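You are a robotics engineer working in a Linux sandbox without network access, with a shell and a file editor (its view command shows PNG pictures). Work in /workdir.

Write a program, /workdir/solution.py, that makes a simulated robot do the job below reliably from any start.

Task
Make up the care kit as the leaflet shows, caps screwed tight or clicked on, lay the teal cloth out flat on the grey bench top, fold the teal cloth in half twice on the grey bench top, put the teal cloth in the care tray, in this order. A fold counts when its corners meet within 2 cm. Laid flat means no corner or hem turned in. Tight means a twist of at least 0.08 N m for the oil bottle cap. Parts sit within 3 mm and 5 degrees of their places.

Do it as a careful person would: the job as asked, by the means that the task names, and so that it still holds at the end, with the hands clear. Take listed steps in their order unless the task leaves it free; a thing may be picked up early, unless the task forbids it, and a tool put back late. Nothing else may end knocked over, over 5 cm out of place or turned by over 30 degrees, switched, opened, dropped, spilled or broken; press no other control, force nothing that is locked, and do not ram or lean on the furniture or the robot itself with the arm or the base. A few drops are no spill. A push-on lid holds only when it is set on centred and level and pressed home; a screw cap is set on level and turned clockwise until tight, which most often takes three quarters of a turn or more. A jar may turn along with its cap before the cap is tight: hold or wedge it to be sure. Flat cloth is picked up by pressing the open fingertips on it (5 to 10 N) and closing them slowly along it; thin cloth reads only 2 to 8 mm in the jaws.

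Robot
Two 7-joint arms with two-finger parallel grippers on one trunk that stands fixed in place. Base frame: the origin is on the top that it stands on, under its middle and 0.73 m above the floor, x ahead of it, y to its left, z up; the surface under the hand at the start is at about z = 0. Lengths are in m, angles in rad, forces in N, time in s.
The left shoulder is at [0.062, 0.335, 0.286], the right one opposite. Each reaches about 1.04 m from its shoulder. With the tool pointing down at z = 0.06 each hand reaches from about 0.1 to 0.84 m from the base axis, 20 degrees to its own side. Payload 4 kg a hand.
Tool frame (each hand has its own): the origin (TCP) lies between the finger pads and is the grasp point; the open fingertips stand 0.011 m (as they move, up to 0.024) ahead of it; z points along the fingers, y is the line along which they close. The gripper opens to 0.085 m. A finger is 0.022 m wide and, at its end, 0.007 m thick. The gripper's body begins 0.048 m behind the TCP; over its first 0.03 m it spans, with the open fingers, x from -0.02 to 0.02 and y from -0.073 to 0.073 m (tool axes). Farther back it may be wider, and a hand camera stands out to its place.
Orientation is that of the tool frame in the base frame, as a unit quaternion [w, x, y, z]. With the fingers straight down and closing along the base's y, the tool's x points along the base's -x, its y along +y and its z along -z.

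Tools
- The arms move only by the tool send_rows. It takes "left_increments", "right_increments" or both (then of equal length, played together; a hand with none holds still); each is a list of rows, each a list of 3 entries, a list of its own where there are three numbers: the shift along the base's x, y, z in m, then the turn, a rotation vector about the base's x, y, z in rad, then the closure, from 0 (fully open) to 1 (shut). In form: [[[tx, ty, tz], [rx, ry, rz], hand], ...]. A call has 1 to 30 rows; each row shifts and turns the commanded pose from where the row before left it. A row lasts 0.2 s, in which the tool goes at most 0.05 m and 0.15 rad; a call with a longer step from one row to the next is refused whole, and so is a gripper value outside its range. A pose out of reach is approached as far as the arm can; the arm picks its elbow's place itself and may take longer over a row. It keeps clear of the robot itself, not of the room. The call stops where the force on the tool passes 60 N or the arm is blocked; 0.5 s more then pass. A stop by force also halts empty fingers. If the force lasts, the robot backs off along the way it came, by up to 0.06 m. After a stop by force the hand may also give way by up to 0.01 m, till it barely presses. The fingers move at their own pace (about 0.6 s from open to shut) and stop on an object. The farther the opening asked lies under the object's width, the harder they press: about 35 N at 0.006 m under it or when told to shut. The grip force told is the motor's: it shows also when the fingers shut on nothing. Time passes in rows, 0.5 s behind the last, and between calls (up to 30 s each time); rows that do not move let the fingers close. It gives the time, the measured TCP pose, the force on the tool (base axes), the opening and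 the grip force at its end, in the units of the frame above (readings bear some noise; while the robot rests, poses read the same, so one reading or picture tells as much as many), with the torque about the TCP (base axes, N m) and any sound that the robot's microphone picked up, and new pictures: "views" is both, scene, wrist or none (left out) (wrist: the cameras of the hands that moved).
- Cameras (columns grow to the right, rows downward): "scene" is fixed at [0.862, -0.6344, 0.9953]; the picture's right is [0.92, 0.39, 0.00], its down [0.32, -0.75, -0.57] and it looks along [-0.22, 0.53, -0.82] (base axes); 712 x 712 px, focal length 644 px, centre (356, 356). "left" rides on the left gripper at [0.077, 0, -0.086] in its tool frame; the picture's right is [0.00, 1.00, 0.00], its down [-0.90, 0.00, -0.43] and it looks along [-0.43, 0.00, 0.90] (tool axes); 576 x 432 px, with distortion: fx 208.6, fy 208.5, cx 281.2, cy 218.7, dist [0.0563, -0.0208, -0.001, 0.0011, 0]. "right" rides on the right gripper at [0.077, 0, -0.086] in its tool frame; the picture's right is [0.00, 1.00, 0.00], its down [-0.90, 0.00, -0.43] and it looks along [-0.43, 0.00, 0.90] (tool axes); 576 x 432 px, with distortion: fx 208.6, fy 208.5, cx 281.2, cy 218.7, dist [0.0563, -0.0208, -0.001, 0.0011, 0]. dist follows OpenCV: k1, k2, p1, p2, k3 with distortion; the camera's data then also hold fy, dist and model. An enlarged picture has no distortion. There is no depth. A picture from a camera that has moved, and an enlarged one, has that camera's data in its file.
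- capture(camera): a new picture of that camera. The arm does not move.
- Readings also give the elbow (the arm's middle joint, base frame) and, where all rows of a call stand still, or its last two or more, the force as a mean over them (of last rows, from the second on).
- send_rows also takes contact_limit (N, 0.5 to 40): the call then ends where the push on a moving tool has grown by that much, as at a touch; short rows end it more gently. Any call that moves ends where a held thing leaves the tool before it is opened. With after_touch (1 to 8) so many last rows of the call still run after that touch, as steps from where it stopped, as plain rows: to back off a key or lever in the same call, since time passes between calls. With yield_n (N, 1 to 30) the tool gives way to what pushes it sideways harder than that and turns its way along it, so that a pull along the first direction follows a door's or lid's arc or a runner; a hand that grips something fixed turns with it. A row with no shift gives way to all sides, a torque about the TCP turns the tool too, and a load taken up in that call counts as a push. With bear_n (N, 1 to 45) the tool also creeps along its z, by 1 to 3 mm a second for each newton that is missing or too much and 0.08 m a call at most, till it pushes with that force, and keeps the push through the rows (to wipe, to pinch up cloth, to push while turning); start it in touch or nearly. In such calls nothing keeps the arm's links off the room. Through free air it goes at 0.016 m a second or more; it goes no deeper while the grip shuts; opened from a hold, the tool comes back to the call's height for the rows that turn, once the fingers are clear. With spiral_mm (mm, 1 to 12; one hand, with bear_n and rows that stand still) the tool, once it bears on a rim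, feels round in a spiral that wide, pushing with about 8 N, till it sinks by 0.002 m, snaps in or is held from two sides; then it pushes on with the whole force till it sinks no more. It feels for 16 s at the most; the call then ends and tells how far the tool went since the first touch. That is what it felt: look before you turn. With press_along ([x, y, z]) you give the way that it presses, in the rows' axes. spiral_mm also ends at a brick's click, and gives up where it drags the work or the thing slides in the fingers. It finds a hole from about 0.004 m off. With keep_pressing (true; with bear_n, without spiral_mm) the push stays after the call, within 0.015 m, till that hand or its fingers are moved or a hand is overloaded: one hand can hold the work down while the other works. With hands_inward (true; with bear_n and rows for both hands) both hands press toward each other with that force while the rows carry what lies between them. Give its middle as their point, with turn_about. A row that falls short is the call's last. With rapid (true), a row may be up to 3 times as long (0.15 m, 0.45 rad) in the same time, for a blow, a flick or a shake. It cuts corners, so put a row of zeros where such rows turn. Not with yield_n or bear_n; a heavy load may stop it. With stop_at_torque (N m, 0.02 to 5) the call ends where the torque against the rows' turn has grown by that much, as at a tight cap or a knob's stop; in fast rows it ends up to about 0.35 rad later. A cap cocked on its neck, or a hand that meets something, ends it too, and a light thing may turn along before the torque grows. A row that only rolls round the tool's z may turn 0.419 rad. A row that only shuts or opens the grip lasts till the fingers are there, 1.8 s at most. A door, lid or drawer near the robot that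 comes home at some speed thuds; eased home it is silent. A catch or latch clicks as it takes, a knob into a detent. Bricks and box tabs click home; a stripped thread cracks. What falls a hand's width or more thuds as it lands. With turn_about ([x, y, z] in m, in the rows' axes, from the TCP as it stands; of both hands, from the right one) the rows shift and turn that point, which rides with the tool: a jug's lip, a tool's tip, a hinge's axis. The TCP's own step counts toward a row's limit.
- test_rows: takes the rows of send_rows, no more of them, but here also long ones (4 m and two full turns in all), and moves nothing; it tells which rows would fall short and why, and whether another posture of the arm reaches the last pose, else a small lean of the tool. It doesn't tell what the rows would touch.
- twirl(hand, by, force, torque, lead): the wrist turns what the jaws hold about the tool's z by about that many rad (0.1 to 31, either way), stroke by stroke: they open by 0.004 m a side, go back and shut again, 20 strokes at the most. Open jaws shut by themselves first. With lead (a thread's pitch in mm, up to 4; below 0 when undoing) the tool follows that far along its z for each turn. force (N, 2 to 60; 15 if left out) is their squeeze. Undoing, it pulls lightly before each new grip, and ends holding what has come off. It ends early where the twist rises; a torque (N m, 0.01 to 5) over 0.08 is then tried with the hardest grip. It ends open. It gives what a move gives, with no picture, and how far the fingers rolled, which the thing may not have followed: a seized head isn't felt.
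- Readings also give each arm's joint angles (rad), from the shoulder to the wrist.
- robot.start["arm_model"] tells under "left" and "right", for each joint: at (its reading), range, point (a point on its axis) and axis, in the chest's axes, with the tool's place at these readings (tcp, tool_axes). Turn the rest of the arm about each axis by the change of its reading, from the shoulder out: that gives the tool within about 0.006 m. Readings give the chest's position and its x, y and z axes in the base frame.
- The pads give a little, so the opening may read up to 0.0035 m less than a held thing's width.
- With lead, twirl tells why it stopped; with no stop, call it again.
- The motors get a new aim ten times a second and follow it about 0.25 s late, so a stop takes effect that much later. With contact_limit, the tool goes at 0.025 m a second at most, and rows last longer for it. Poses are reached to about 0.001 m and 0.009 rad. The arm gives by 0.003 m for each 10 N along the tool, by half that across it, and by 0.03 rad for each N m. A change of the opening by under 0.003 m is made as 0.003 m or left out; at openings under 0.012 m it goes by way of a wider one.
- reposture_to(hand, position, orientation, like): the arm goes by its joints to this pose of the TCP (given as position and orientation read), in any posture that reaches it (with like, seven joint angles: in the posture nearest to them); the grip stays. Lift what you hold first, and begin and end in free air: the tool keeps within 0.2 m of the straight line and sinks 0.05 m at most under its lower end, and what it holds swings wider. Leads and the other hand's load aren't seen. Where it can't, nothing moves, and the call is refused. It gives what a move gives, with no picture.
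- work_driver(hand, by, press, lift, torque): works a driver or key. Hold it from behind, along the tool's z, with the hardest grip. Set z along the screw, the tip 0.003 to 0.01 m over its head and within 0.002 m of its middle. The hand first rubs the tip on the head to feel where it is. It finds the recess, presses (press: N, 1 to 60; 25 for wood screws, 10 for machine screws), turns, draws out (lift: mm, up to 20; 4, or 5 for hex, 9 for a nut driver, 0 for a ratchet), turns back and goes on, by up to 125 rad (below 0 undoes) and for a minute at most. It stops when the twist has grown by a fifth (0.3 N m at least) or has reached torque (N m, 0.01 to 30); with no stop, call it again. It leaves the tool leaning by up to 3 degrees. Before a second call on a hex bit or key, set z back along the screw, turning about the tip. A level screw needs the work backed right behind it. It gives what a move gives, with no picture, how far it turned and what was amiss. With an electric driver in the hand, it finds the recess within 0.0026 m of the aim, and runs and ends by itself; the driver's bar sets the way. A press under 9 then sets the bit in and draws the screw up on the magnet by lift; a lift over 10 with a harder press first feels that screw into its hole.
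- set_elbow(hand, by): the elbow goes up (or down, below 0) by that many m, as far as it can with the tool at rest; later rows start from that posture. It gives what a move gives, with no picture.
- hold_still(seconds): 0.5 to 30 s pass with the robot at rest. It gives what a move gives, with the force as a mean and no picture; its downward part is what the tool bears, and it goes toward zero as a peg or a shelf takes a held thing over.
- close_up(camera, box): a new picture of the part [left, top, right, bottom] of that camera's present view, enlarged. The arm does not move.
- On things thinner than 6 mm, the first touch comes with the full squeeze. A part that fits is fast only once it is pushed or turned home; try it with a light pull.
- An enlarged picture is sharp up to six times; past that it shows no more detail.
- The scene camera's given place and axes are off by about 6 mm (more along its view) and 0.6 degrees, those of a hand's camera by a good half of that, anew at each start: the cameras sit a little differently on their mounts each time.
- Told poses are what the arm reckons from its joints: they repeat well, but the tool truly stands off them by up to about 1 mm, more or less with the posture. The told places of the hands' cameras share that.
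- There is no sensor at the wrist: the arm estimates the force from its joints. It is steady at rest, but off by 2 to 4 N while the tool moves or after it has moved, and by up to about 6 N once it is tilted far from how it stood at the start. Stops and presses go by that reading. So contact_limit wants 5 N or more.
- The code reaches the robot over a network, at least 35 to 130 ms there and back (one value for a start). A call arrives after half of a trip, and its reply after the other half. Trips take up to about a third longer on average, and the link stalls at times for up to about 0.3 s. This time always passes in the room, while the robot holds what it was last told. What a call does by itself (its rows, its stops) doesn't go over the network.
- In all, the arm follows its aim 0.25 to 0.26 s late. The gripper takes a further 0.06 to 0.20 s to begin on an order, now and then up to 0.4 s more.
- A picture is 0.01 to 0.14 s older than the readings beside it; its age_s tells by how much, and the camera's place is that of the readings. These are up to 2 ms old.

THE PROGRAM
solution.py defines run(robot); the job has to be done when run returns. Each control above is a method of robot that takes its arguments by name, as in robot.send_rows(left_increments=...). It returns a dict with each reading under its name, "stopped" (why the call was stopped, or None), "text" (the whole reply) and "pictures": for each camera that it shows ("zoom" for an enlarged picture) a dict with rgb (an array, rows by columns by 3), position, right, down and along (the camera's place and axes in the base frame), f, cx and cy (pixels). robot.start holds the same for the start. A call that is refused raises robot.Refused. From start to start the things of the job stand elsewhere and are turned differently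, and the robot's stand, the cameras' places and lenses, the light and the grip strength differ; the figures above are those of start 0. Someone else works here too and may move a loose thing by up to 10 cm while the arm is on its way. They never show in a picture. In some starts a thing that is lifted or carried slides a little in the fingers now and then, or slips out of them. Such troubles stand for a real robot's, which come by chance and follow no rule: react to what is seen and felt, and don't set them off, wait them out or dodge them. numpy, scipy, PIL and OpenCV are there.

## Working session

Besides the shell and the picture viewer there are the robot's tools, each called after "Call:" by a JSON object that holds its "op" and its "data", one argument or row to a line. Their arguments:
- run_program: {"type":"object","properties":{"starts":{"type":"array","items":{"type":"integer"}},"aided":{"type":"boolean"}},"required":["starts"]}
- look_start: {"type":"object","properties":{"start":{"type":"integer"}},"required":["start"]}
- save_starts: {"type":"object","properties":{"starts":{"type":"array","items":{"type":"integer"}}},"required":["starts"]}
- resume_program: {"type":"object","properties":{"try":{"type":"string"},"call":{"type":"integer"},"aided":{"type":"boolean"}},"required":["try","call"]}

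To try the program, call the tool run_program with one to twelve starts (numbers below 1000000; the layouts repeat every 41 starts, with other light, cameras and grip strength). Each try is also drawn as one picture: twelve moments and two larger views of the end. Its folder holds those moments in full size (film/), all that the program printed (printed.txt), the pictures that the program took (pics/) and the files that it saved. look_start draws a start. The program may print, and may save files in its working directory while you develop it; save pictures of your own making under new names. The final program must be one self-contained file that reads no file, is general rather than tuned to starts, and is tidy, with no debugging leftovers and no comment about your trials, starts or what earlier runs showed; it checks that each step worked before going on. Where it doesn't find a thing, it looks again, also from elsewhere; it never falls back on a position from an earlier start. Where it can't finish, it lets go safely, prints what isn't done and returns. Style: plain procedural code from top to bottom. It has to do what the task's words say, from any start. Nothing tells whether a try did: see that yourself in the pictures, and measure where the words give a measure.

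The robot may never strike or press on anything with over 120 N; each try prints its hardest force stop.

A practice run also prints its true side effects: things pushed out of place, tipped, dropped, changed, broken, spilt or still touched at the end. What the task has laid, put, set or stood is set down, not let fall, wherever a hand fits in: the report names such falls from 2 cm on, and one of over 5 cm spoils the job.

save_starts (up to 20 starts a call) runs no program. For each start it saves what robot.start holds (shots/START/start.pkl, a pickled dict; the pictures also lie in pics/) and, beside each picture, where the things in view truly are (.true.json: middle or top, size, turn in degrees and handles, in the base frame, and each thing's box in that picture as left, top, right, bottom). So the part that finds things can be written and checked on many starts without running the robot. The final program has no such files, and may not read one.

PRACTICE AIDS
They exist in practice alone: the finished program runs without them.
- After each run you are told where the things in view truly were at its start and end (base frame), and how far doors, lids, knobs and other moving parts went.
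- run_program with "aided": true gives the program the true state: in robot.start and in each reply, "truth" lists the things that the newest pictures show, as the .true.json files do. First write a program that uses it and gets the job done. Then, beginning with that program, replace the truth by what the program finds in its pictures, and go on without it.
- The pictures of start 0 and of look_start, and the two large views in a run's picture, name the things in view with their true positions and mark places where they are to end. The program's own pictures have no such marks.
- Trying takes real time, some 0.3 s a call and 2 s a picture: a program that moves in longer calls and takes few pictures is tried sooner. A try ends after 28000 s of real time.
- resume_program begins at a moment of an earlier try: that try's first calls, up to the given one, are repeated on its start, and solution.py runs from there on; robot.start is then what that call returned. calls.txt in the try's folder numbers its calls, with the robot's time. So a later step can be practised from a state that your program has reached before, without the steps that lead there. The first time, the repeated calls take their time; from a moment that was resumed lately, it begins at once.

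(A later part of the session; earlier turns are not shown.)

```bash
cd /workdir && cat src/a_core.py && cat src/z_dev.py
```

```text
import itertools

import numpy as np
import cv2
from scipy import ndimage
from scipy.optimize import least_squares
from scipy.spatial.transform import Rotation

HANDS = ("left", "right")
EX, EY, EZ = np.eye(3)
OPEN = 0.085
SIDE_OF = {"left": 1, "right": -1}
S = {}


class Failed(Exception):
    """A step could not be done."""


# ---------------------------------------------------------------- geometry

def vec(*a):
    return np.array(a, float)


def norm(v):
    return float(np.linalg.norm(v))


def unit(v):
    return np.asarray(v, float) / max(norm(v), 1e-12)


def rot(v):
    return cv2.Rodrigues(np.array(v, float))[0]


def rotvec(R):
    return Rotation.from_matrix(R).as_rotvec()


def wrap(a):
    return (a + np.pi) % (2 * np.pi) - np.pi


def heading(a):
    return vec(np.cos(a), np.sin(a), 0)


def bearing(v):
    return float(np.arctan2(v[1], v[0]))


def at(p, z):
    return vec(p[0], p[1], z)


def frame(z, y):
    """Axes (as columns) with the given z and with y as near to the given one as can be."""
    z = unit(z)
    x = unit(np.cross(y, z))
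    return np.column_stack([x, np.cross(z, x), z])


def down(yaw, lean=0.0):
    """Tool pointing down, its camera looking along the heading yaw; lean swings the fingers that way."""
    return frame(-EZ * np.cos(lean) + heading(yaw) * np.sin(lean), heading(yaw + np.pi / 2))


def yaw_of(R):
    return bearing(R[:, 1]) - np.pi / 2


# ---------------------------------------------------------------- motion

def note(reply):
    """Keeps the readings of a reply, and what was heard."""
    S["heard"] += " ".join(line for line in reply.get("text", "").split("\n") if line.startswith("heard"))
    for h in HANDS:
        if h + "_position" in reply:
            w, x, y, z = reply[h + "_orientation"]
            S[h].update(p=vec(*reply[h + "_position"]), R=Rotation.from_quat([x, y, z, w]).as_matrix(),
                        gap=reply[h + "_finger_gap"], force=vec(*reply[h + "_contact_force"]),
                        q=vec(*reply[h + "_joint angles"]), squeeze=reply[h + "_grip_force"], elbow=vec(*reply[h + "_elbow"]))
    return reply


def resync(h):
    """Takes the measured pose as the commanded one."""
    S[h].update(aim=S[h]["p"].copy(), aim_R=S[h]["R"].copy())


def begin(robot):
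    S.update(robot=robot, first=robot.start, left={}, right={}, scene={}, things={}, placed=[], held=None, heard="")
    note(robot.start)
    for h in HANDS:
        S[h]["grip"] = closure(S[h]["gap"])
        resync(h)


def closure(gap):
    return float(np.clip(1 - gap / OPEN, 0, 1))


def reach_of_tips(gap):
    """How far the fingertips stand ahead of the TCP."""
    return 0.024 - 0.013 * (gap / OPEN) ** 2.6


def shoulder(h):
    return vec(0.06, 0.33 * SIDE_OF[h], 0.286)


def turn_between(h, p0, R0, roll, p1, R1):
    """Splits a turn into a swing of the tool's z and a roll round it that the last wrist joint allows."""
    axis = np.cross(R0[:, 2], R1[:, 2])
    swing = unit(axis) * np.arctan2(norm(axis), R0[:, 2] @ R1[:, 2])
    twist = float(rotvec((rot(swing) @ R0).T @ R1)[2])
    swept = wrap(bearing(p1 - 0.31 * R1[:, 2] - shoulder(h)) - bearing(p0 - 0.31 * R0[:, 2] - shoulder(h)))
    ends = [(roll + SIDE_OF[h] * (t + swept), t) for t in (twist, twist - 2 * np.pi, twist + 2 * np.pi)]
    end, twist = min(ends, key=lambda e: 20 * max(0, abs(e[0]) - 3.0) + abs(e[1]))
    return swing, twist, end


def roll_along(h, poses):
    """The largest angle of the last wrist joint, and all its turning, on a way through these poses."""
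    p, R, roll = S[h]["aim"], S[h]["aim_R"], S[h]["q"][6]
    most, turns = 0.0, []
    for p1, R1 in poses:
        _, twist, roll = turn_between(h, p, R, roll, p1, R1)
        p, R, most = p1, R1, max(most, abs(roll))
        turns.append(abs(twist))
    return most, turns


def arm_span(h, p, R):
    """From the shoulder to the wrist."""
    return norm(p - 0.31 * R[:, 2] - shoulder(h))


def leaned(h, p, R, axis=None, span=0.69):
    """The axes R, leaned no more than it takes to reach p with a bent elbow."""
    if axis is None:
        axis = unit(np.cross(p - shoulder(h), EZ))
    options = [rot(axis * a) @ R for a in sorted(np.radians(np.arange(-40, 41, 2)), key=abs)]
    return min(options, key=lambda option: max(arm_span(h, p, option), span))


def rows_for(legs, coarse=False):
    """Poses for legs such as {"left": (position, axes, gap), "speed": m a second}; None keeps what is."""
    hands = [h for h in HANDS if any(h in leg for leg in legs)]
    state = {h: [S[h]["aim"], S[h]["aim_R"], S[h]["grip"], S[h]["q"][6]] for h in hands}
    poses = {h: [] for h in hands}
    for leg in legs:
        parts, n = {}, leg.get("rows", 1)
        for h in hands:
            p0, R0, g0, roll = state[h]
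            p1, R1, gap = (tuple(leg.get(h, ())) + (None,) * 3)[:3]
            p1, R1 = (p0 if p1 is None else vec(*p1)), (R0 if R1 is None else R1)
            g1 = g0 if gap is None else closure(gap)
            swing, twist, roll = turn_between(h, p0, R0, roll, p1, R1)
            n = max(n, norm(p1 - p0) / (0.2 * leg.get("speed", 0.24)), np.hypot(norm(swing), twist) / 0.147)
            parts[h], state[h] = (p0, p1, R0, swing, twist, g0, g1), [p1, R1, g1, roll]
        n = int(np.ceil(min(n / 6, 4) if coarse else n - 1e-6))
        for h, (p0, p1, R0, swing, twist, g0, g1) in parts.items():
            for t in np.arange(1, n + 1) / n:
                g = g0 + t * (g1 - g0) if leg.get("ease") else g1
                poses[h].append((p0 + t * (p1 - p0), rot(t * swing) @ R0 @ rot(EZ * t * twist), g))
    return poses


def increments(poses):
    rows = {}
    for h, path in poses.items():
        before = [(S[h]["aim"], S[h]["aim_R"], 0)] + path
        rows[h + "_increments"] = [[(p - p0).tolist(), rotvec(R @ R0.T).tolist(), float(np.clip(g, 0, 1))]
                                   for (p0, R0, _), (p, R, g) in zip(before, path)]
    return rows


def reachable(*legs):
    try:
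        text = S["robot"].test_rows(**increments(rows_for(legs, coarse=True)))["text"]
    except S["robot"].Refused as refusal:
        text = "fall short " + str(refusal)
    trace("test", text)
    return "fall short" not in text


def miss(h):
    """How far the hand is from its commanded pose, a turn counting as the way it makes 0.15 m off."""
    return max(norm(S[h]["p"] - S[h]["aim"]), 0.15 * norm(rotvec(S[h]["R"] @ S[h]["aim_R"].T)))


def move(*legs, **options):
    """Plays the legs one after the other; gives the last reply, with "done" if nothing stopped them."""
    poses = rows_for(legs)
    count = len(next(iter(poses.values())))
    for first in range(0, count, 30):
        part = {h: path[first:first + 30] for h, path in poses.items()}
        reply = note(S["robot"].send_rows(**increments(part), **options))
        for h, path in part.items():
            S[h].update(zip(("aim", "aim_R", "grip"), path[-1]))
        if not reply["stopped"] and "bear_n" not in options and max(map(miss, part)) > 0.003:
            reply = note(S["robot"].send_rows(**increments({h: path[-1:] for h, path in part.items()})))
        reply["done"] = not reply["stopped"] and ("bear_n" in options or max(map(miss, part)) < 0.014)
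        trace("move", reply, poses)
        for h in part:
            if reply["stopped"] or "bear_n" in options or (miss(h) > 0.002 and norm(S[h]["force"]) < 8):
                resync(h)
        if not reply["done"]:
            break
    return reply


def done(reply):
    return reply["done"]


def go(h, p=None, R=None, gap=None, speed=0.24, **options):
    return move({h: (p, R, gap), "speed": speed}, **options)


# ---------------------------------------------------------------- pictures

def view_of(camera, pic):
    """A picture with its camera's place, corrected by what is known of the mount."""
    v = dict(rgb=pic["rgb"], camera=camera, f=pic["f"], fy=pic.get("fy", pic["f"]), cx=pic["cx"], cy=pic["cy"],
             dist=pic.get("dist"), told_p=vec(*pic["position"]),
             told_R=Rotation.from_matrix(np.column_stack([pic["right"], pic["down"], pic["along"]])).as_matrix())
    if camera in HANDS:
        v.update(tcp=S[camera]["p"].copy(), tool=S[camera]["R"].copy(), gap=S[camera]["gap"])
    return mounted(v, S[camera].get("mount", np.zeros(6)))


def mounted(v, mount):
    return dict(v, p=v["told_p"] + v["told_R"] @ mount[:3], R=v["told_R"] @ rot(mount[3:]))


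def project(v, points):
    q = (np.asarray(points, float) - v["p"]) @ v["R"]
    z = np.maximum(q[..., 2], 1e-3)
    x, y = q[..., 0] / z, q[..., 1] / z
    if v["dist"] is not None:
        k1, k2, p1, p2, _ = v["dist"]
        r2 = np.minimum(x * x + y * y, 3.0)
        s = 1 + k1 * r2 + k2 * r2 * r2
        x, y = x * s + 2 * p1 * x * y + p2 * (r2 + 2 * x * x), y * s + p1 * (r2 + 2 * y * y) + 2 * p2 * x * y
    return np.stack([v["f"] * x + v["cx"] - 0.5, v["fy"] * y + v["cy"] - 0.5], -1)


def ray(v, pixel):
    return unit(v["R"] @ vec((pixel[0] + 0.5 - v["cx"]) / v["f"], (pixel[1] + 0.5 - v["cy"]) / v["fy"], 1))


def camera_now(camera):
    """The camera's whole view as it stands now, without a picture."""
    first = S["first"]
    v = view_of(camera, first["pictures"][camera])
    if camera in HANDS:
        w, x, y, z = first[camera + "_orientation"]
        turn = S[camera]["R"] @ Rotation.from_quat([x, y, z, w]).as_matrix().T
        v["told_p"] = S[camera]["p"] + turn @ (v["told_p"] - vec(*first[camera + "_position"]))
        v["told_R"] = turn @ v["told_R"]
    return mounted(v, np.zeros(6))


def snap(camera, centre, radius, height=None):
    """An enlarged picture of a ball round centre, or of a drum of that half height."""
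    v = camera_now(camera)
    if height is None:
        across = frame(centre - v["p"], v["R"][:, 1])
        rim = [centre + radius * across @ heading(a) for a in np.arange(12) * np.pi / 6]
    else:
        rim = [centre + radius * heading(a) + EZ * z for a in np.arange(12) * np.pi / 6 for z in (-height, height)]
    uv = project(v, rim)
    size = vec(v["rgb"].shape[1], v["rgb"].shape[0])
    low, high = np.clip(uv.min(0), 0, size), np.clip(uv.max(0), 0, size)
    half = np.minimum(np.maximum((high - low) / 2, size / 12), size / 2)
    middle = np.clip((low + high) / 2, half, size - half)
    box = [int(round(b)) for b in (*(middle - half), *(middle + half))]
    reply = note(S["robot"].close_up(camera=camera, box=box))
    v = view_of(camera, reply["pictures"]["zoom"])
    trace("snap", reply, v)
    return v


def hand_for_eye(h, eye, R):
    """Where the TCP has to be for the hand's camera to be at eye."""
    return vec(*eye) - R @ vec(0.077, 0, -0.086)


def plan_view(v, centre, half, z=0.0, pitch=0.001, image=None):
    """The picture redrawn on the level z: rows run along x, columns along y. Also gives what was in view."""
    n = int(round(2 * half / pitch))
    steps = (np.arange(n) + 0.5) * pitch - half
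    x, y = np.meshgrid(centre[0] + steps, centre[1] + steps, indexing="ij")
    uv = project(v, np.stack([x, y, np.full_like(x, z)], -1)).astype(np.float32)
    image = v["rgb"] if image is None else image
    seen = cv2.remap(np.ones(image.shape[:2], np.uint8), uv[..., 0], uv[..., 1], cv2.INTER_NEAREST) > 0
    return cv2.remap(image, uv[..., 0], uv[..., 1], cv2.INTER_LINEAR), seen

# ---- development helpers
import time, pickle, os
from PIL import Image
T0=time.time(); CNT=[0]; TRUTH={}
def fmt(x):
    if isinstance(x,np.ndarray): return str(np.round(x,4).tolist())
    if isinstance(x,(float,np.floating)): return str(round(float(x),4))
    if isinstance(x,(list,tuple)): return '('+' '.join(fmt(y) for y in x)+')'
    if isinstance(x,dict): return '{'+' '.join(str(k)+':'+fmt(y) for k,y in x.items())+'}'
    return str(x)
def log(*a):
    with open('log.txt','a') as f: f.write(' '.join(fmt(x) for x in a)+'\n')
def keep_truth(reply):
    for t in reply.get('truth') or []:
        TRUTH[t['name']+(' top' if 'top' in t and t['name']=='care tray' else '')]=t
def trace(kind,*a):
    if kind=='move':
        reply,poses=a; off={h:miss(h)>0.014 for h in poses}
        keep_truth(reply); S['clock']=reply['clock']
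        extra=reply['text'].split('chest axes')[1].split('\n',1)[1:]
        log('  mv t=%.1f w=%d'%(reply['clock'],time.time()-T0),*[(h[0],len(poses[h]),S[h]['p'],'e',np.round(1000*(S[h]['p']-S[h]['aim']),1),'gap',S[h]['gap'],S[h]['squeeze'],'F',S[h]['force'],'q7',S[h]['q'][6],'OFF' if off[h] else '') for h in poses],*[e[:400].replace('\n',' ') for e in extra if not e.startswith('stops so far') or reply['stopped']])
    elif kind=='snap':
        reply,v=a
        keep_truth(reply)
        CNT[0]+=1; v['id']=CNT[0]
        ok,buf=cv2.imencode('.png',v['rgb'][...,::-1]); open('v%03d.png'%CNT[0],'wb').write(buf.tobytes())
        pickle.dump(dict({k:x for k,x in v.items() if k!='rgb'},truth=dict(TRUTH)),open('v%03d.pkl'%CNT[0],'wb'))
        log('  snap',CNT[0],v['camera'])
    elif kind=='test':
        if 'every row' not in a[0]: log('  test',a[0][:330].replace('\n',' '))
    elif kind=='found':
        n=a[0]; t=TRUTH.get(TN[n])
        if n not in S['things']: log('NOTFOUND',*a)
        else:
            c,R=S['things'][n]
            log('found',n,a[1],middle_of(n,c,R),'tilt %.1f yaw %.0f'%(np.degrees(np.arccos(min(1,R[2,2]))),np.degrees(bearing(R[:,0]))),*(('err',np.round(1000*(middle_of(n,c,R)-t['centre']),1),t['tilt'],t['yaw']) if t else ()))
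    elif kind=='survey':
        log('SURVEY t=%d'%(time.time()-T0),[(n,np.round(np.array(off_seat(n))*(1000,1000,57),1)) for n in S['placed'][-1:] if n in S['things']])
    elif kind=='stage':
        snap('scene',a[1],a[2]); C=np.array(TRUTH['teal cloth']['own_corners']) if 'teal cloth' in TRUTH else None
        if C is not None: log('STAGE',a[0],CNT[0],np.round(1000*C).astype(int).tolist(),np.round(1000*np.sort([norm(C[i]-C[j]) for i in range(4) for j in range(i)])).astype(int).tolist())
    elif kind=='img':
        Image.fromarray(a[1]).save('d%03d_%s.png'%(CNT[0],a[0]))
    else: log(kind,*a)
IDS={(0.4754, 0.432, 0.3127): 0, (0.3919, 0.5143, 0.3505): 1, (0.4647, 0.5045, 0.2773): 2, (0.3949, 0.3744, 0.3131): 3, (0.4372, 0.4503, 0.3449): 4, (0.4168, 0.3496, 0.292): 5, (0.4627, 0.4927, 0.2627): 6, (0.4794, 0.5658, 0.2987): 7, (0.442, 0.4768, 0.2466): 8, (0.4069, 0.477, 0.3294): 9, (0.4994, 0.4907, 0.326): 10, (0.4241, 0.5352, 0.335): 11, (0.4317, 0.4536, 0.2793): 12, (0.516, 0.4579, 0.2992): 13, (0.4185, 0.4665, 0.3023): 14, (0.4406, 0.4909, 0.2819): 15, (0.4945, 0.5117, 0.2654): 16, (0.4664, 0.5258, 0.2838): 17, (0.2601, 0.7613, 0.2477): 18, (0.4245, 0.4613, 0.2662): 19, (0.4976, 0.4952, 0.251): 20, (0.4447, 0.4432, 0.2562): 21, (0.3929, 0.427, 0.3225): 22, (0.4583, 0.5027, 0.334): 23, (0.4159, 0.4688, 0.2643): 24, (0.4575, 0.5974, 0.2679): 25, (0.4112, 0.4731, 0.278): 26, (0.3949, 0.4362, 0.3239): 27, (0.4059, 0.4524, 0.288): 28, (0.3978, 0.3708, 0.3398): 29}
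def start_id(): return IDS.get(tuple(S["robot"].start["left_position"]),-1)

def dev_begin(robot):
    if 'left_position' not in robot.start or 'right_position' not in robot.start: robot.start.update(robot.hold_still(seconds=0.5))
    begin(robot); keep_truth(robot.start); S['sid']=start_id()
    if not all(c in (robot.start.get('pictures') or {}) for c in ('left','right','scene')):
        pics={}
        for c in ('left','right','scene'):
            r=note(robot.capture(camera=c)); pics[c]=r['pictures'][c]; keep_truth(r)
        S['first']=dict(note(robot.hold_still(seconds=0.5)),pictures=pics)
    for h in HANDS:
        if S[h]['gap']<0.012: S[h]['grip']=1.0
class Enough(Exception): pass
def show(P,marks=(),text=''):
    v=S['dbg']; centre=at(P.mean(0),0); centre=free_middle() if centre[1]<0.15 else centre; half=0.24
    img,_=plan_view(v,centre,half,0.003); img=np.clip(img*(130/max(np.median(img[img>0]),1)),0,255).astype(np.uint8)
    def px(k): q=((vec(*k[:2])-centre[:2]+half)*1000).astype(int); return int(q[1]),int(q[0])
    t=TRUTH.get('teal cloth'); text='%d %s A%.2f'%(S['sid'],text,spread(P))
    for q in P[::6]: cv2.circle(img,px(q),1,(255,255,255),-1)
    if t:
        for i,k in enumerate(t['own_corners']):
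            cv2.circle(img,px(k),4,(255,0,0),2); cv2.putText(img,'%d'%i,(px(k)[0]+5,px(k)[1]),0,0.8,(255,255,0),2)
        C=np.array(t['own_corners']); d=np.sort([norm(C[i]-C[j]) for i in range(4) for j in range(i)])
        log('TRUTH',text,t['lies_open'],t['top_z'],'pairs',np.round(1000*d),t['own_corners']); text+=' o%.2f'%(t['lies_open'])
    for m in marks: cv2.circle(img,px(m),9,(255,255,255),3)
    img=np.ascontiguousarray(img[20:460]); cv2.putText(img,text,(3,435),0,0.9,(255,255,255),2)
    S['shown']=S.get('shown',0)+1
    trace('img','%02d_plan'%S['shown'],img)
    if (S.get('clock',0)>S.get('until',1e9) or time.time()-T0>S.get('wall',1e9)) and text.split()[1] in ('ends','hem','scr','one'): raise Enough()
def drawn(v,name,c,R):
    img=v['rgb'].copy(); P,n=edges_of(name)(c,R,v)
    for u in project(v,c+P@R.T):
        if in_picture(v,u): img[int(round(u[1])),int(round(u[0]))]=(0,255,0)
    return img
TN={OIL:'worktop oil bottle',SOAP:'wood soap bottle',TIN:'beeswax tin',OIL_CAP:'oil bottle cap',SOAP_CAP:'soap bottle cap',LID:'beeswax tin lid'}

def run_no():
    import re
    m=re.findall(r'(\d\d\d)_',os.getcwd()); return int(m[-1]) if m else -1
```

```bash
cd /workdir && cat src/c_cloth.py; cat fl.sh mm.py
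```

```text
# ---------------------------------------------------------------- seeing the cloth

CLOTH = 0.293
EDGE = 0.73


def free_middle():
    """The middle of the bench between the leaflet, the front edge and the tray."""
    c, R = S["tray"]
    return vec(0.548, min(-0.03, (c + np.vstack(TRAY_PIECES) @ R.T)[:, 1].min() - 0.19), 0)


def outline(v, centre, z):
    """The cloth's outline, counterclockwise with a point every millimetre."""
    mask, _ = plan_view(v, centre, 0.45, z, image=tinted(v, "cloth"))
    mask = cv2.morphologyEx((mask > 0.5).astype(np.uint8), cv2.MORPH_CLOSE, np.ones((5, 5), np.uint8))
    contours, _ = cv2.findContours(mask, cv2.RETR_EXTERNAL, cv2.CHAIN_APPROX_NONE)
    if not contours or max(map(cv2.contourArea, contours)) < 3000:
        return None
    P = (max(contours, key=cv2.contourArea)[:, 0, ::-1] + 0.5) * 0.001 - 0.45 + centre[:2]
    P = ndimage.gaussian_filter1d(P if spread(P) > 0 else P[::-1], 1.2, axis=0, mode="wrap")
    way = np.r_[0, np.cumsum(np.linalg.norm(np.roll(P, -1, 0) - P, axis=1))]
    steps = np.arange(0, way[-1], 0.001)
    S["dbg"] = v
    return np.column_stack([np.interp(steps, way[:-1], P[:, 0]), np.interp(steps, way[:-1], P[:, 1]), 0 * steps])


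def spread(P):
    """The share of the open cloth's area that an outline encloses."""
    return float(np.sum(P[:, 0] * np.roll(P[:, 1], -1) - P[:, 1] * np.roll(P[:, 0], -1))) / 2 / CLOTH ** 2


def part_hands():
    """Takes each hand to its own side, one at a time; by the joints where the straight way is barred."""
    for h in ("right", "left", "right"):
        if not done(go(h, vec(0.45, 0.45 * SIDE_OF[h], 0.33), down(-np.pi))):
            by_joints(h)


def look_at_cloth(centre=None, z=0.003):
    """The outline from above; looks again from elsewhere while the cloth is not wholly in view."""
    centre = free_middle() if centre is None else centre
    for shift in (0.25, -0.15, 0.4, 0):
        p = hand_for_eye("left", at(centre + 0.05 * EX, 0.43), down(-np.pi))
        legs = ({h: (at(S[h]["p"], max(S[h]["p"][2], 0.2)), None, OPEN) for h in HANDS},
                {"left": (p, leaned("left", p, down(-np.pi), span=0.7)), "right": (vec(0.42, -0.45, 0.28), down(-np.pi))})
        if not done(move(*legs)):
            part_hands()
            move(legs[1])
        v = snap("left", centre, 0.29, 0.0)
        P = outline(v, centre, z)
        if P is not None and in_picture(v, project(v, P), 6).all():
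            return P
        centre = free_middle() + shift * EY if P is None else P.mean(0)
    raise Failed("the cloth was not found")


def turning(P, reach):
    before, after = P - np.roll(P, reach, 0), np.roll(P, -reach, 0) - P
    return np.arctan2(np.cross(before, after)[:, 2], (before * after).sum(1))


def vertices(P):
    turn = turning(P, 10) + turning(P, 22)
    return np.flatnonzero((turn == ndimage.maximum_filter1d(turn, 31, mode="wrap")) & (turn > 1.1))


def inward(P, i):
    return unit(unit(P[i - 40] - P[i]) + unit(P[(i + 40) % len(P)] - P[i]))


def four_sides(P):
    """Fits four straight sides to an outline. Gives their corners, counterclockwise, and how far it strays from them."""
    u = heading(np.radians(cv2.minAreaRect((P[:, :2] * 1000).astype(np.float32))[2]))
    w = np.cross(EZ, u)
    ends = [int(np.argmax(P @ d)) for d in (u + w, w - u, -u - w, u - w)]
    normals, offsets = [], []
    for i, j in zip(ends, ends[1:] + ends[:1]):
        side = P[(i + np.arange((j - i) % len(P) + 2)) % len(P), :2]
        dx, dy, x, y = cv2.fitLine((1000 * side).astype(np.float32), cv2.DIST_L1, 0, 0.01, 0.01)[:, 0]
        normal = vec(dy, -dx) * np.sign(vec(dx, dy) @ (side[-1] - side[0]))
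        normals.append(normal)
        offsets.append(normal @ vec(x, y) / 1000)
    normals, offsets = np.array(normals), np.array(offsets)
    K = np.array([at(np.linalg.lstsq(normals[[k - 1, k]], offsets[[k - 1, k]], rcond=None)[0], 0) for k in range(4)])
    return K, float(abs((P[:, :2] @ normals.T - offsets).max(1)).max())


def sides_of(K):
    return np.linalg.norm(np.roll(K, -1, 0) - K, axis=1)


def lies_flat(P, slack):
    """Whether the outline has the open cloth's sides and corners, but for so much."""
    K, stray = four_sides(P)
    cut = np.linalg.norm(P[:, None] - K, axis=2).min(0)
    trace("FLAT", slack, spread(P), sides_of(K), cut, stray)
    return sides_of(K).min() > CLOTH - 0.004 - slack and cut.max() < 0.75 * slack and stray < 0.003 + 0.5 * slack


def lies_folded(P, length, width):
    """Whether the outline is a clean oblong of this size: a layer that lies askew would stick out of it."""
    K, stray = four_sides(P)
    over = np.sort(sides_of(K)) - (width, width, length, length)
    trace("FOLDED", spread(P), over, stray, np.linalg.norm(P[:, None] - K, axis=2).min(0))
    return -0.014 < over.min() and over.max() < 0.013 and stray < 0.009


def hems(P, trailing):
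    """Scored pairs of the outline's vertices, the likeliest ends of a hem first: sharp, square, a hem apart and trailing."""
    found, corners = [], vertices(P)
    sharp, skew = np.minimum(turning(P, 8), 1.4), abs(turning(P, 20) - 1.5)
    behind = ((P @ trailing).max() - P @ trailing) / np.ptp(P @ trailing)
    for i, j in itertools.permutations(corners, 2):
        run = (i + np.arange((j - i) % len(P) + 1)) % len(P)
        if 0.13 < norm(P[j] - P[i]) < CLOTH + 0.015 and len(run) < 420:
            bulge = np.ptp(P[run] @ np.cross(EZ, unit(P[j] - P[i])))
            passed = sum(max(0, sharp[k] - 0.8) for k in corners if k in run[1:-1])
            score = 1.9 * sharp[[i, j]].min() - 0.8 * skew[[i, j]].sum() - 1.4 * behind[[i, j]].min() - 17 * bulge
            found.append((score - 0.01 * abs(len(run) - 1000 * CLOTH) - 0.4 * passed, i, j))
    return [hem for hem in sorted(found, reverse=True) if hem[0] > -1.5]


def well_on(P, p, step, closing, bite):
    """Steps on from p till both fingertips stand on the cloth; gives that place and the line to close along."""
    contour = (1000 * P[:, :2]).astype(np.float32)

    def depth(q):
        fingers = [1000 * (q + side * closing * (bite / 2 + 0.0035))[:2] for side in (-1, 1)]
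        return min(7, *(cv2.pointPolygonTest(contour, tuple(finger), True) for finger in fingers))
    return max((p + t * step for t in np.arange(0, 0.055, 0.001)), key=depth), closing


# ---------------------------------------------------------------- handling the cloth

def tips(h):
    return S[h]["p"] + reach_of_tips(S[h]["gap"]) * S[h]["R"][:, 2]


def holds(h):
    return 0.0006 < S[h]["gap"] < 0.02


def yaw_range(h, p):
    """The yaws that the last wrist joint allows at p, with some room."""
    middle = bearing(p - shoulder(h)) - np.pi * SIDE_OF[h]
    return middle - 2.72, middle + 2.72


def tips_at(h, p, yaw, gap=0.0, lean=0 * EZ, level=True):
    """The pose with the fingertips at p, leaned as asked and as the reach needs; level keeps the fingers at one height."""
    R = rot(lean) @ down(np.clip(yaw, *yaw_range(h, p)))
    R = leaned(h, p + 0.02 * EZ, R, R[:, 1] if level else None, 0.675)
    return p + EZ * 0.011 * abs(R[2, 0]) - reach_of_tips(gap) * R[:, 2], R, gap


def easy_yaw(h, p, closing, turn=0.0, later=None, outward=0 * EZ):
    """Of the two yaws that close the fingers along a line, the one that suits the wrist now and after a turn."""
    def cost(yaw):
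        over = [abs(a - np.clip(a, *yaw_range(h, q))) for a, q in ((yaw, p), (yaw + turn, p if later is None else later))]
        return 2 * over[0] + over[1] + heading(yaw) @ outward
    return min(bearing(closing) + np.pi * np.arange(-3.5, 4), key=cost)


def making_way(h, out, yaw, splay=0.0):
    """A lean round the closing line that splays a hand from its fellow, and takes the nearer one out of the other arm's way."""
    across = heading(yaw + np.pi / 2)
    return across * ((np.cross(EZ, out) * splay - 0.3 * SIDE_OF[h] * EX * min(out[0], 0) ** 2) @ across)


def fits(poses):
    """Whether hands in these poses are over the bench, in reach and clear of the things and of each other."""
    points = [p + 0.005 * EZ + hand_points(gap) @ R.T for p, R, gap in poses.values()]
    if len(points) == 2 and np.linalg.norm(points[0][:, None] - points[1], axis=2).min() < 0.02:
        return False
    if max(hand[:12, 0].max() for hand in points) > EDGE + 0.01:
        return False
    return room(np.vstack(points), ["bench"]) > 0.006 and all(arm_span(h, p, R) < 0.695 for h, (p, R, _) in poses.items())


def arms_apart(poses):
    """How far, seen from above, either wrist keeps from the other arm."""
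    wrists = {h: p - 0.31 * R[:, 2] for h, (p, R, _) in poses.items()}
    return min(np.linalg.norm((np.linspace(shoulder(h), wrists[h], 40) - wrists[other])[:, :2], axis=1).min()
               for h, other in (HANDS, HANDS[::-1]))


def way_onto(poses):
    """Legs that turn the hands while they are high and well apart, and then set them down."""
    return [{h: (p + vec(0, 0.08 * SIDE_OF[h], 0.17), R, gap) for h, (p, R, gap) in poses.items()},
            {h: (p + 0.07 * EZ, R, gap) for h, (p, R, gap) in poses.items()}, poses]


def lift_off(hands):
    move({h: (S[h]["p"] + 0.08 * EZ,) for h in hands}, {h: (S[h]["p"] + vec(0, 0.05 * SIDE_OF[h], 0.19),) for h in hands})


def unpinch(slides, gap):
    """Opens the fingers while they press and slide, so that they smooth the pleats out, and lifts off."""
    move({**{h: () for h in slides}, "rows": 2},
         {**{h: (S[h]["p"] + slide, None, gap) for h, slide in slides.items()}, "rows": round(gap / 0.008), "ease": True},
         {"rows": 1}, bear_n=5)
    lift_off(slides)


def pinch(poses, slides, force=7):
    """Presses the open fingers on the cloth, shuts them slowly as the hands slide, and lets go unless each then holds."""
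    if not done(move(*way_onto(poses))):
        return False
    bite = max(gap for _, _, gap in poses.values())
    steps = [{h: (p + slides[h] * (1 - gap / bite), None, gap) for h, (p, _, _) in poses.items()}
             for gap in (*np.linspace(bite, 0.015, round(bite / 0.006 - 1.5)), 0)]
    move({"rows": 3}, *steps, {"rows": 2}, bear_n=force)
    pressed = {h: (S[h]["p"] + 0.002 * EZ,) for h in poses}
    move({h: (S[h]["p"] + 0.014 * EZ,) for h in poses}, {"rows": 1})
    trace("GAPS", [S[h]["gap"] for h in poses], [S[h]["force"] for h in poses], bite, force)
    if all(map(holds, poses)):
        return True
    move(pressed)
    unpinch({h: -slide for h, slide in slides.items()}, bite)
    return False


def laying(way, end, length, run_up=0.056):
    """A way to lay so much hanging cloth down, and the pinches' path for it as points and speeds."""
    steps = ((length + run_up, length + 0.026, 0.12), (length - 0.03 + run_up / 2, length - 0.029, 0.24),
             (0.045 + run_up / 7, 0.042, 0.18), (0.013, 0.012, 0.14) if length < 0.2 else (-0.002, 0.026, 0.14), (0, 0, 0.05))
    return way, [(end - back * way + z * EZ, speed) for back, z, speed in steps]


def scraping(y):
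    """As laying, but the trailing hem is drawn over the bench's front edge, which turns its curled corners out."""
    steps = ((-0.08, 0.29, 0.15), (0.035, 0.29, 0.12), (0.035, 0.205, 0.12), (-0.11, 0.186, 0.2), (-0.175, 0.123, 0.2),
             (-0.21, 0.045, 0.2), (-0.317, 0.03, 0.14), (-0.315, 0.004, 0.05))
    return -EX, [(vec(EDGE + x, y, z), speed) for x, z, speed in steps]


def grip_pose(stroke, h, p, turn=0.0, gap=0.0, level=True):
    yaw = stroke["yaws"][h] + turn
    lean = making_way(h, SIDE_OF[h] * heading(stroke["line"] + turn), yaw, stroke["splay"])
    return tips_at(h, p, yaw, gap, lean + stroke["tilt"] * np.cross(EZ, rot(EZ * turn) @ stroke["closings"][h]), level)


def abreast(stroke, middle, share=1.0, speed=0.18):
    """A leg that brings the two pinches either side of middle, with a share of the stroke's turn made."""
    turn, level = share * stroke["turn"], share == 0 or middle[2] < 0.04 and stroke["presses"]
    half = heading(stroke["line"] + turn) * stroke["span"] / 2
    return {"speed": speed, **{h: grip_pose(stroke, h, middle + side * half, turn, 0.0, level) for h, side in SIDE_OF.items()}}


def plan_stroke(holds_on, goals, bite, z=0.003, sided=False, presses=False, tilt=0.0):
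    """Plans to pinch the cloth with both hands and lay it down elsewhere, the pinched edge leading.

    holds_on: choices of two grips, each a point and the line to close along, and of the side that is to lead.
    goals: choices of the way to lay it, with the path. sided: the inner fingers stay put as the outer ones close.
    presses: the fingers are to press as they open again. tilt: the outer fingers stand lower, beside the cloth.
    """
    strokes = []
    for (grips, outer), order, (way, path) in itertools.product(holds_on, (1, -1), goals):
        ends, closings = zip(*grips[::order])
        line, span = np.pi / 2 + wrap(bearing(ends[0] - ends[1]) - np.pi / 2), norm(ends[0] - ends[1])
        outer = heading(line + np.pi / 2) * np.sign(outer @ heading(line + np.pi / 2))
        turn = wrap(bearing(way) - bearing(outer))
        if max(abs(line - np.pi / 2), abs(line + turn - np.pi / 2)) > 2.05:
            continue
        stroke = dict(line=line, turn=turn, way=way, path=path, bite=bite, presses=presses, tilt=tilt,
                      splay=0.09 * (span < 0.17), closings={}, yaws={}, poses={})
        for h, p, closing in zip(HANDS, ends, closings):
            out = SIDE_OF[h] * heading(line)
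            later = path[-1][0] + rot(EZ * turn) @ out * span / 2
            stroke["closings"][h] = -closing if closing @ out < -0.3 else closing
            stroke["yaws"][h] = easy_yaw(h, p, closing, turn, later, out * (4 if stroke["splay"] else 0.1))
            stroke["poses"][h] = grip_pose(stroke, h, p + z * EZ, gap=bite)
        gathered = sum(abs(closing @ heading(line)) for closing in closings) * bite / 2
        share = sided * min(1, max(span - 0.156, 0.002) / (gathered + 1e-6))
        stroke["slides"] = {h: -share * closing * bite / 2 for h, closing in stroke["closings"].items()}
        stroke.update(start=(sum(ends) + sum(stroke["slides"].values())) / 2, gathered=gathered,
                      span=max(span - gathered, min(span, 0.157)) - 0.004)
        lean, apart = max(np.arccos(-R[2, 2]) for _, R, _ in stroke["poses"].values()), arms_apart(stroke["poses"])
        if lean < 0.45 and apart > 0.095 and fits(stroke["poses"]):
            strokes.append((abs(turn) + 3 * lean + 0.5 * abs(line + turn - np.pi / 2) + 20 * max(0, 0.15 - apart), stroke))
    for cost, stroke in sorted(strokes, key=lambda s: s[0]):
        marks = [abreast(stroke, at(p, max(p[2], 0.055))) for p, _ in (stroke["path"][1], stroke["path"][-1])]
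        if reachable(*way_onto(stroke["poses"]), abreast(stroke, at(stroke["start"], 0.15), 0), *marks):
            trace("STROKE", cost, np.degrees([stroke["line"], stroke["turn"], *stroke["yaws"].values()]).round(), stroke["span"], stroke["way"], len(stroke["path"]))
            return stroke
    if strokes:
        trace("NOSTROKE", len(strokes))
    return None


def pull_taut(stroke, limit):
    """Draws the hands slowly apart, up to a span or till the cloth is taut, and leaves it just so."""
    for _ in range(4):
        span = norm(tips("left") - tips("right"))
        if span > limit - 0.004 or not all(map(holds, HANDS)):
            break
        before = S["right"]["force"][1] - S["left"]["force"][1]
        rows = int((limit - span) / 0.004) + 1
        move({**{h: (S[h]["p"] + side * EY * (limit - span) / 2,) for h, side in SIDE_OF.items()}, "rows": rows}, contact_limit=3.5)
        if S["right"]["force"][1] - S["left"]["force"][1] > max(before + 2, 3):
            span = norm(tips("left") - tips("right")) - 0.008
            break
    trace("SPAN", stroke["span"], limit, span, S["left"]["force"], S["right"]["force"])
    stroke["span"] = span


def put_down(stroke, back):
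    """Ends a stroke that went wrong, where it began or where it was to end, with both hands empty."""
    trace("PUTDOWN", back)
    middle = (tips("left") + tips("right")) / 2
    if back or middle[2] < 0.17 and norm((middle - stroke["start"])[:2]) < 0.015:
        legs = [abreast(stroke, at(stroke["start"], z), 0) for z in (max(middle[2], 0.15 * back), 0.012)]
    else:
        legs = [abreast(stroke, stroke["path"][-1][0] + 0.012 * EZ)]
    any(done(move(*legs)) for _ in range(3))
    move({h: (None, None, stroke["bite"]) for h in HANDS})
    lift_off(HANDS)


def lift_and_lay(stroke, limit=0.0, over=0.0):
    """Lifts what is pinched, widens it up to a limit and lays it along the stroke's path; tells whether that went through."""
    start, (first, speed), (end, _) = stroke["start"], stroke["path"][0], stroke["path"][-1]
    midway = at(end + 0.55 * (first - end), first[2] + over)
    legs = [abreast(stroke, at(start, z), 0, 0.15) for z in (0.03, min(midway[2], 0.15))]
    legs += [abreast(stroke, at(start + t * (midway - start), midway[2]), t) for t in (0.33, 0.67, 1)]
    if done(move(*legs)) and all(map(holds, HANDS)):
        if limit > stroke["span"]:
            pull_taut(stroke, limit)
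        if done(move(abreast(stroke, first, 1, speed), {"rows": 3})) and all(map(holds, HANDS)):
            trace("stage", "hang", at(first, first[2] / 2), first[2] / 2 + 0.1)
            if done(move(*[abreast(stroke, p, 1, speed) for p, speed in stroke["path"][1:]])):
                S["trailing"] = -stroke["way"]
                trace("stage", "laid", end - 0.08 * stroke["way"], 0.2)
                return True
    put_down(stroke, over > 0)
    return False


# ---------------------------------------------------------------- opening, folding and stowing the cloth

def smooth_out(P):
    """Presses on two corners at a time and draws them apart, as long as a side or a diagonal is short."""
    tried = []
    for _ in range(6):
        K = four_sides(P)[0]
        C = P[np.linalg.norm(P[:, None] - K, axis=2).argmin(0)]
        if not lies_flat(P, 0.036) or np.linalg.norm(C - K, axis=1).max() > 0.012:
            break
        pulls = [(CLOTH - norm(C[k] - C[k - 1]), k, k - 1) for k in range(4)]
        pulls += [((norm(K[k + 1] - K[k - 1]) - norm(K[k] - K[k + 2])) / 2, k, k + 2) for k in (0, 1)]
        for short, i, j in sorted(pulls, reverse=True):
            mark = np.r_[K[i] + K[j], abs(K[i] - K[j]), 0.3 * np.sign(np.prod((K[i] - K[j])[:2])) * (j - i == 2)]
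            if short < 0.006:
                return P
            if sum(norm(mark - other) < 0.1 for other in tried) > (short > 0.012):
                continue
            tried.append(mark)
            poses, outs = smoothing_poses(*(C[k] + 0.02 * unit(K.mean(0) - K[k]) for k in (i, j)))
            trace("SMOOTH", short, i, j, bool(poses))
            if poses and done(move(*way_onto(poses))):
                pull = min(short, 0.03) / 2 + 0.004 * (j - i != 2)
                move({"rows": 2}, {**{h: (S[h]["p"] + out * pull,) for h, out in outs.items()}, "speed": 0.025}, bear_n=5)
                lift_off(HANDS)
                P = look_at_cloth()
                show(P, [], "smoothed")
                break
        else:
            break
    return P


def smoothing_poses(a, b):
    """Shut fingers on two points, and for each hand the way out from the other."""
    for ends in sorted(((a, b), (b, a)), key=lambda ends: (ends[1] - ends[0]) @ vec(-0.3 * np.sign(a[1] + b[1]), 1, 0)):
        outs = {h: side * unit(ends[0] - ends[1]) for h, side in SIDE_OF.items()}
        yaws = {h: easy_yaw(h, p, outs[h]) for h, p in zip(HANDS, ends)}
        poses = {h: tips_at(h, p + 0.003 * EZ, yaws[h], 0.0, making_way(h, outs[h], yaws[h])) for h, p in zip(HANDS, ends)}
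        if outs["left"][1] > -0.45 and arms_apart(poses) > 0.095 and fits(poses) and reachable(*way_onto(poses)):
            return poses, outs
    return None, None


def by_one_hand(P, attempt):
    """Hangs the cloth from one of the points that stick out farthest, and draws it out on the free bench."""
    points = sorted(vertices(P), key=lambda k: -norm(P[k] - P.mean(0)) + 0.3 * P[k, 1] + 0.03 * np.sin(attempt * k))
    for k, h in itertools.product([*points, *range(0, len(P), 50)], HANDS[::-1]):
        p, closing = well_on(P, P[k], inward(P, k), inward(P, k), 0.052)
        poses = {h: tips_at(h, at(p, 0.003 + 0.008 * in_compartment(p)), easy_yaw(h, p, closing), 0.052)}
        if fits(poses):
            break
    else:
        raise Failed("there is no way to take the cloth")
    show(P, [p], "one")
    if h == "right":
        go("left", vec(0.4, 0.55, 0.33))
    if pinch(poses, {h: 0 * EZ}):
        middle, yaw = free_middle() - 0.02 * EX, yaw_of(S[h]["R"])
        yaw = easy_yaw(h, p, S[h]["R"][:, 1], outward=-9 * heading(yaw))
        first, last = (0.17, -0.24) if h == "right" else (-0.2, 0.12)
        move({h: (at(S[h]["p"], 0.25),), "speed": 0.18},
             {h: tips_at(h, middle + vec(0, first, 0.38), yaw, level=False), "speed": 0.18},
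             {h: tips_at(h, middle + vec(0, last, 0.015), yaw, level=False), "speed": 0.18})
        go(h, gap=0.04)
        lift_off([h])
        S["trailing"] = -SIDE_OF[h] * EY


def by_the_ends(P, bite):
    """Grips on the far ends of a heap. One keeps well beside the corner there, so that the two flaps hang unequal."""
    few = np.arange(0, len(P), 4)
    far = np.linalg.norm(P[few, None] - P[few], axis=2)
    i, j = sorted(few[list(np.unravel_index(np.argmax(far), far.shape))], key=lambda k: P[k] @ S["trailing"])
    tip = np.argmax(turning(P, 8) * (np.linalg.norm(P - P[j], axis=1) < 0.08))
    beside = np.argmax(np.linalg.norm(P - P[i], axis=1) * (np.linalg.norm(P - P[tip], axis=1) > 0.07))
    head = well_on(P, P[i], inward(P, i), -inward(P, i), bite)
    goals = [laying(way, free_middle() + 0.098 * way + vec(0, -0.04, 0.004), 0.262, 0.046) for way in (EX, -EX)]
    for k in (beside, j) if turning(P, 8)[tip] > 0.95 else (j,):
        along = unit(P[(k + 20) % len(P)] - P[k - 20])
        into = np.cross(EZ, along)
        for closing in (along, -into) if turning(P, 20)[k] < 0.8 else (-into, along):
            grips = [head, well_on(P, P[k] + 0.015 * into, into, closing, bite)]
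            yield [(grips, side * np.cross(P[k] - P[i], EZ)) for side in (1, -1)], goals


def by_a_hem(P, bite, skip):
    """Grips on the ends of the likeliest hems, best closing along the hem and laid over the bench's edge."""
    middle, found, options = free_middle(), hems(P, S["trailing"])[:4], []
    goals = (scraping(middle[1]), 0), (laying(EX, middle + vec(0.133, 0, 0.004), 0.262), 0.4 if spread(P) > 0.7 else 0.1)
    for rank, (score, i, j) in enumerate(found):
        u = unit(P[j] - P[i])
        w = np.cross(EZ, u)
        ends = [((well_on(P, P[k] + 0.015 * w, d, -d, bite), 0), (well_on(P, P[k] + 0.015 * d, w, -w, bite), 0.25))
                for k, d in ((i, u), (j, -u))]
        for choice in itertools.product(*ends, goals):
            (a, b, goal), costs = zip(*choice)
            options.append((sum(costs) - score + 9 * (rank < skip % len(found)), [([a, b], -w)], [goal]))
    return [option[1:] for option in sorted(options, key=lambda option: option[0])]


def open_cloth():
    """Lifts and lays the cloth by its likeliest hem till it lies flat; gives its outline then."""
    heaped, best, stale, misses = True, 0.0, 0, 0
    for attempt in range(28):
        P = look_at_cloth()
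        if lies_flat(P, 0.036):
            show(P, [], "near")
            P = smooth_out(P)
            if lies_flat(P, 0.008 + 0.001 * min(stale, 3) + 0.001 * max(0, stale - 7)):
                return P
        area = spread(P)
        if not misses:
            best, stale = (area, 0) if area > best + 0.06 else (best, stale + 1)
        heaped = heaped and area < 0.45 or area < 0.25
        bite = 0.052 if heaped else 0.04 + 0.006 * min(misses, 2)
        choices = by_the_ends(P, bite) if heaped else by_a_hem(P, bite, misses // 2)
        strokes = (plan_stroke(*choice, bite, sided=True, presses=True) for choice in choices)
        stroke = None if stale > 1 + 2 * (best > 0.7) and area < 0.68 or misses > 3 else next(filter(None, strokes), None)
        if not stroke:
            by_one_hand(P, attempt)
            heaped, best, stale, misses = True, 0.0, 0, 0
            continue
        show(P, [p for p, _, _ in stroke["poses"].values()], "ends" if heaped else "hem" if stroke["way"][0] > 0 else "scr")
        if not pinch(stroke["poses"], stroke["slides"]):
            misses += 1
            continue
        limit = CLOTH - 0.03 - 1.75 * stroke["gathered"] if area > 0.7 else 0.3
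        stroke["span"] = max(min(0.155, stroke["span"]), min(stroke["span"], limit))
        if lift_and_lay(stroke, limit):
            unpinch({h: rot(EZ * stroke["turn"]) @ d * (bite / 2 + 0.006) for h, d in stroke["closings"].items()}, bite)
        heaped, misses = False, 0
    raise Failed("the cloth would not lie flat")
awk '/TRUTH.* flat /{p=1} /TRUTH.* (ends|hem|scr|one) /{if(p)print substr($0,1,30); p=0} p' runs/$1_start$2/log.txt | grep -E "${3:-^(TRUTH|STAGE|GAPS|CLAMP|EDGE|ELBOW|FOLD|WAYS)|OFF|test|stopped}" | cut -c1-${4:-250}
import sys,glob,numpy as np,cv2
from PIL import Image
# mm.py RUN size start:a-b start:a,b ...   one row per arg
run=sys.argv[1]; size=int(sys.argv[2]); rows=[]
for arg in sys.argv[3:]:
    s,ids=arg.split(':'); d='/workdir/runs/%s_start%s'%(run,s); ks=[]
    for i in ids.split(','):
        if '-' in i: a,b=map(int,i.split('-')); ks+=list(range(a,b+1))
        else: ks.append(int(i))
    ims=[]
    for k in ks:
        try: im=np.array(Image.open(d+'/v%03d.png'%k).convert('RGB'))
        except Exception: continue
        im=np.clip(im*(120/max(np.median(im),1)),0,255).astype(np.uint8)
        f=size/max(im.shape[:2]); im=cv2.resize(im,None,fx=f,fy=f,interpolation=cv2.INTER_AREA)
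        c=np.zeros((size,size,3),np.uint8); c[:im.shape[0],:im.shape[1]]=im[:size,:size]; cv2.putText(c,'%s:%d'%(s,k),(3,16),0,0.55,(255,255,0),2); ims.append(c)
    rows.append(ims)
n=max(map(len,rows))
Image.fromarray(np.vstack([np.hstack(r+[np.zeros_like(r[0])]*(n-len(r))) for r in rows])).save('/workdir/tmp/m.png')
```

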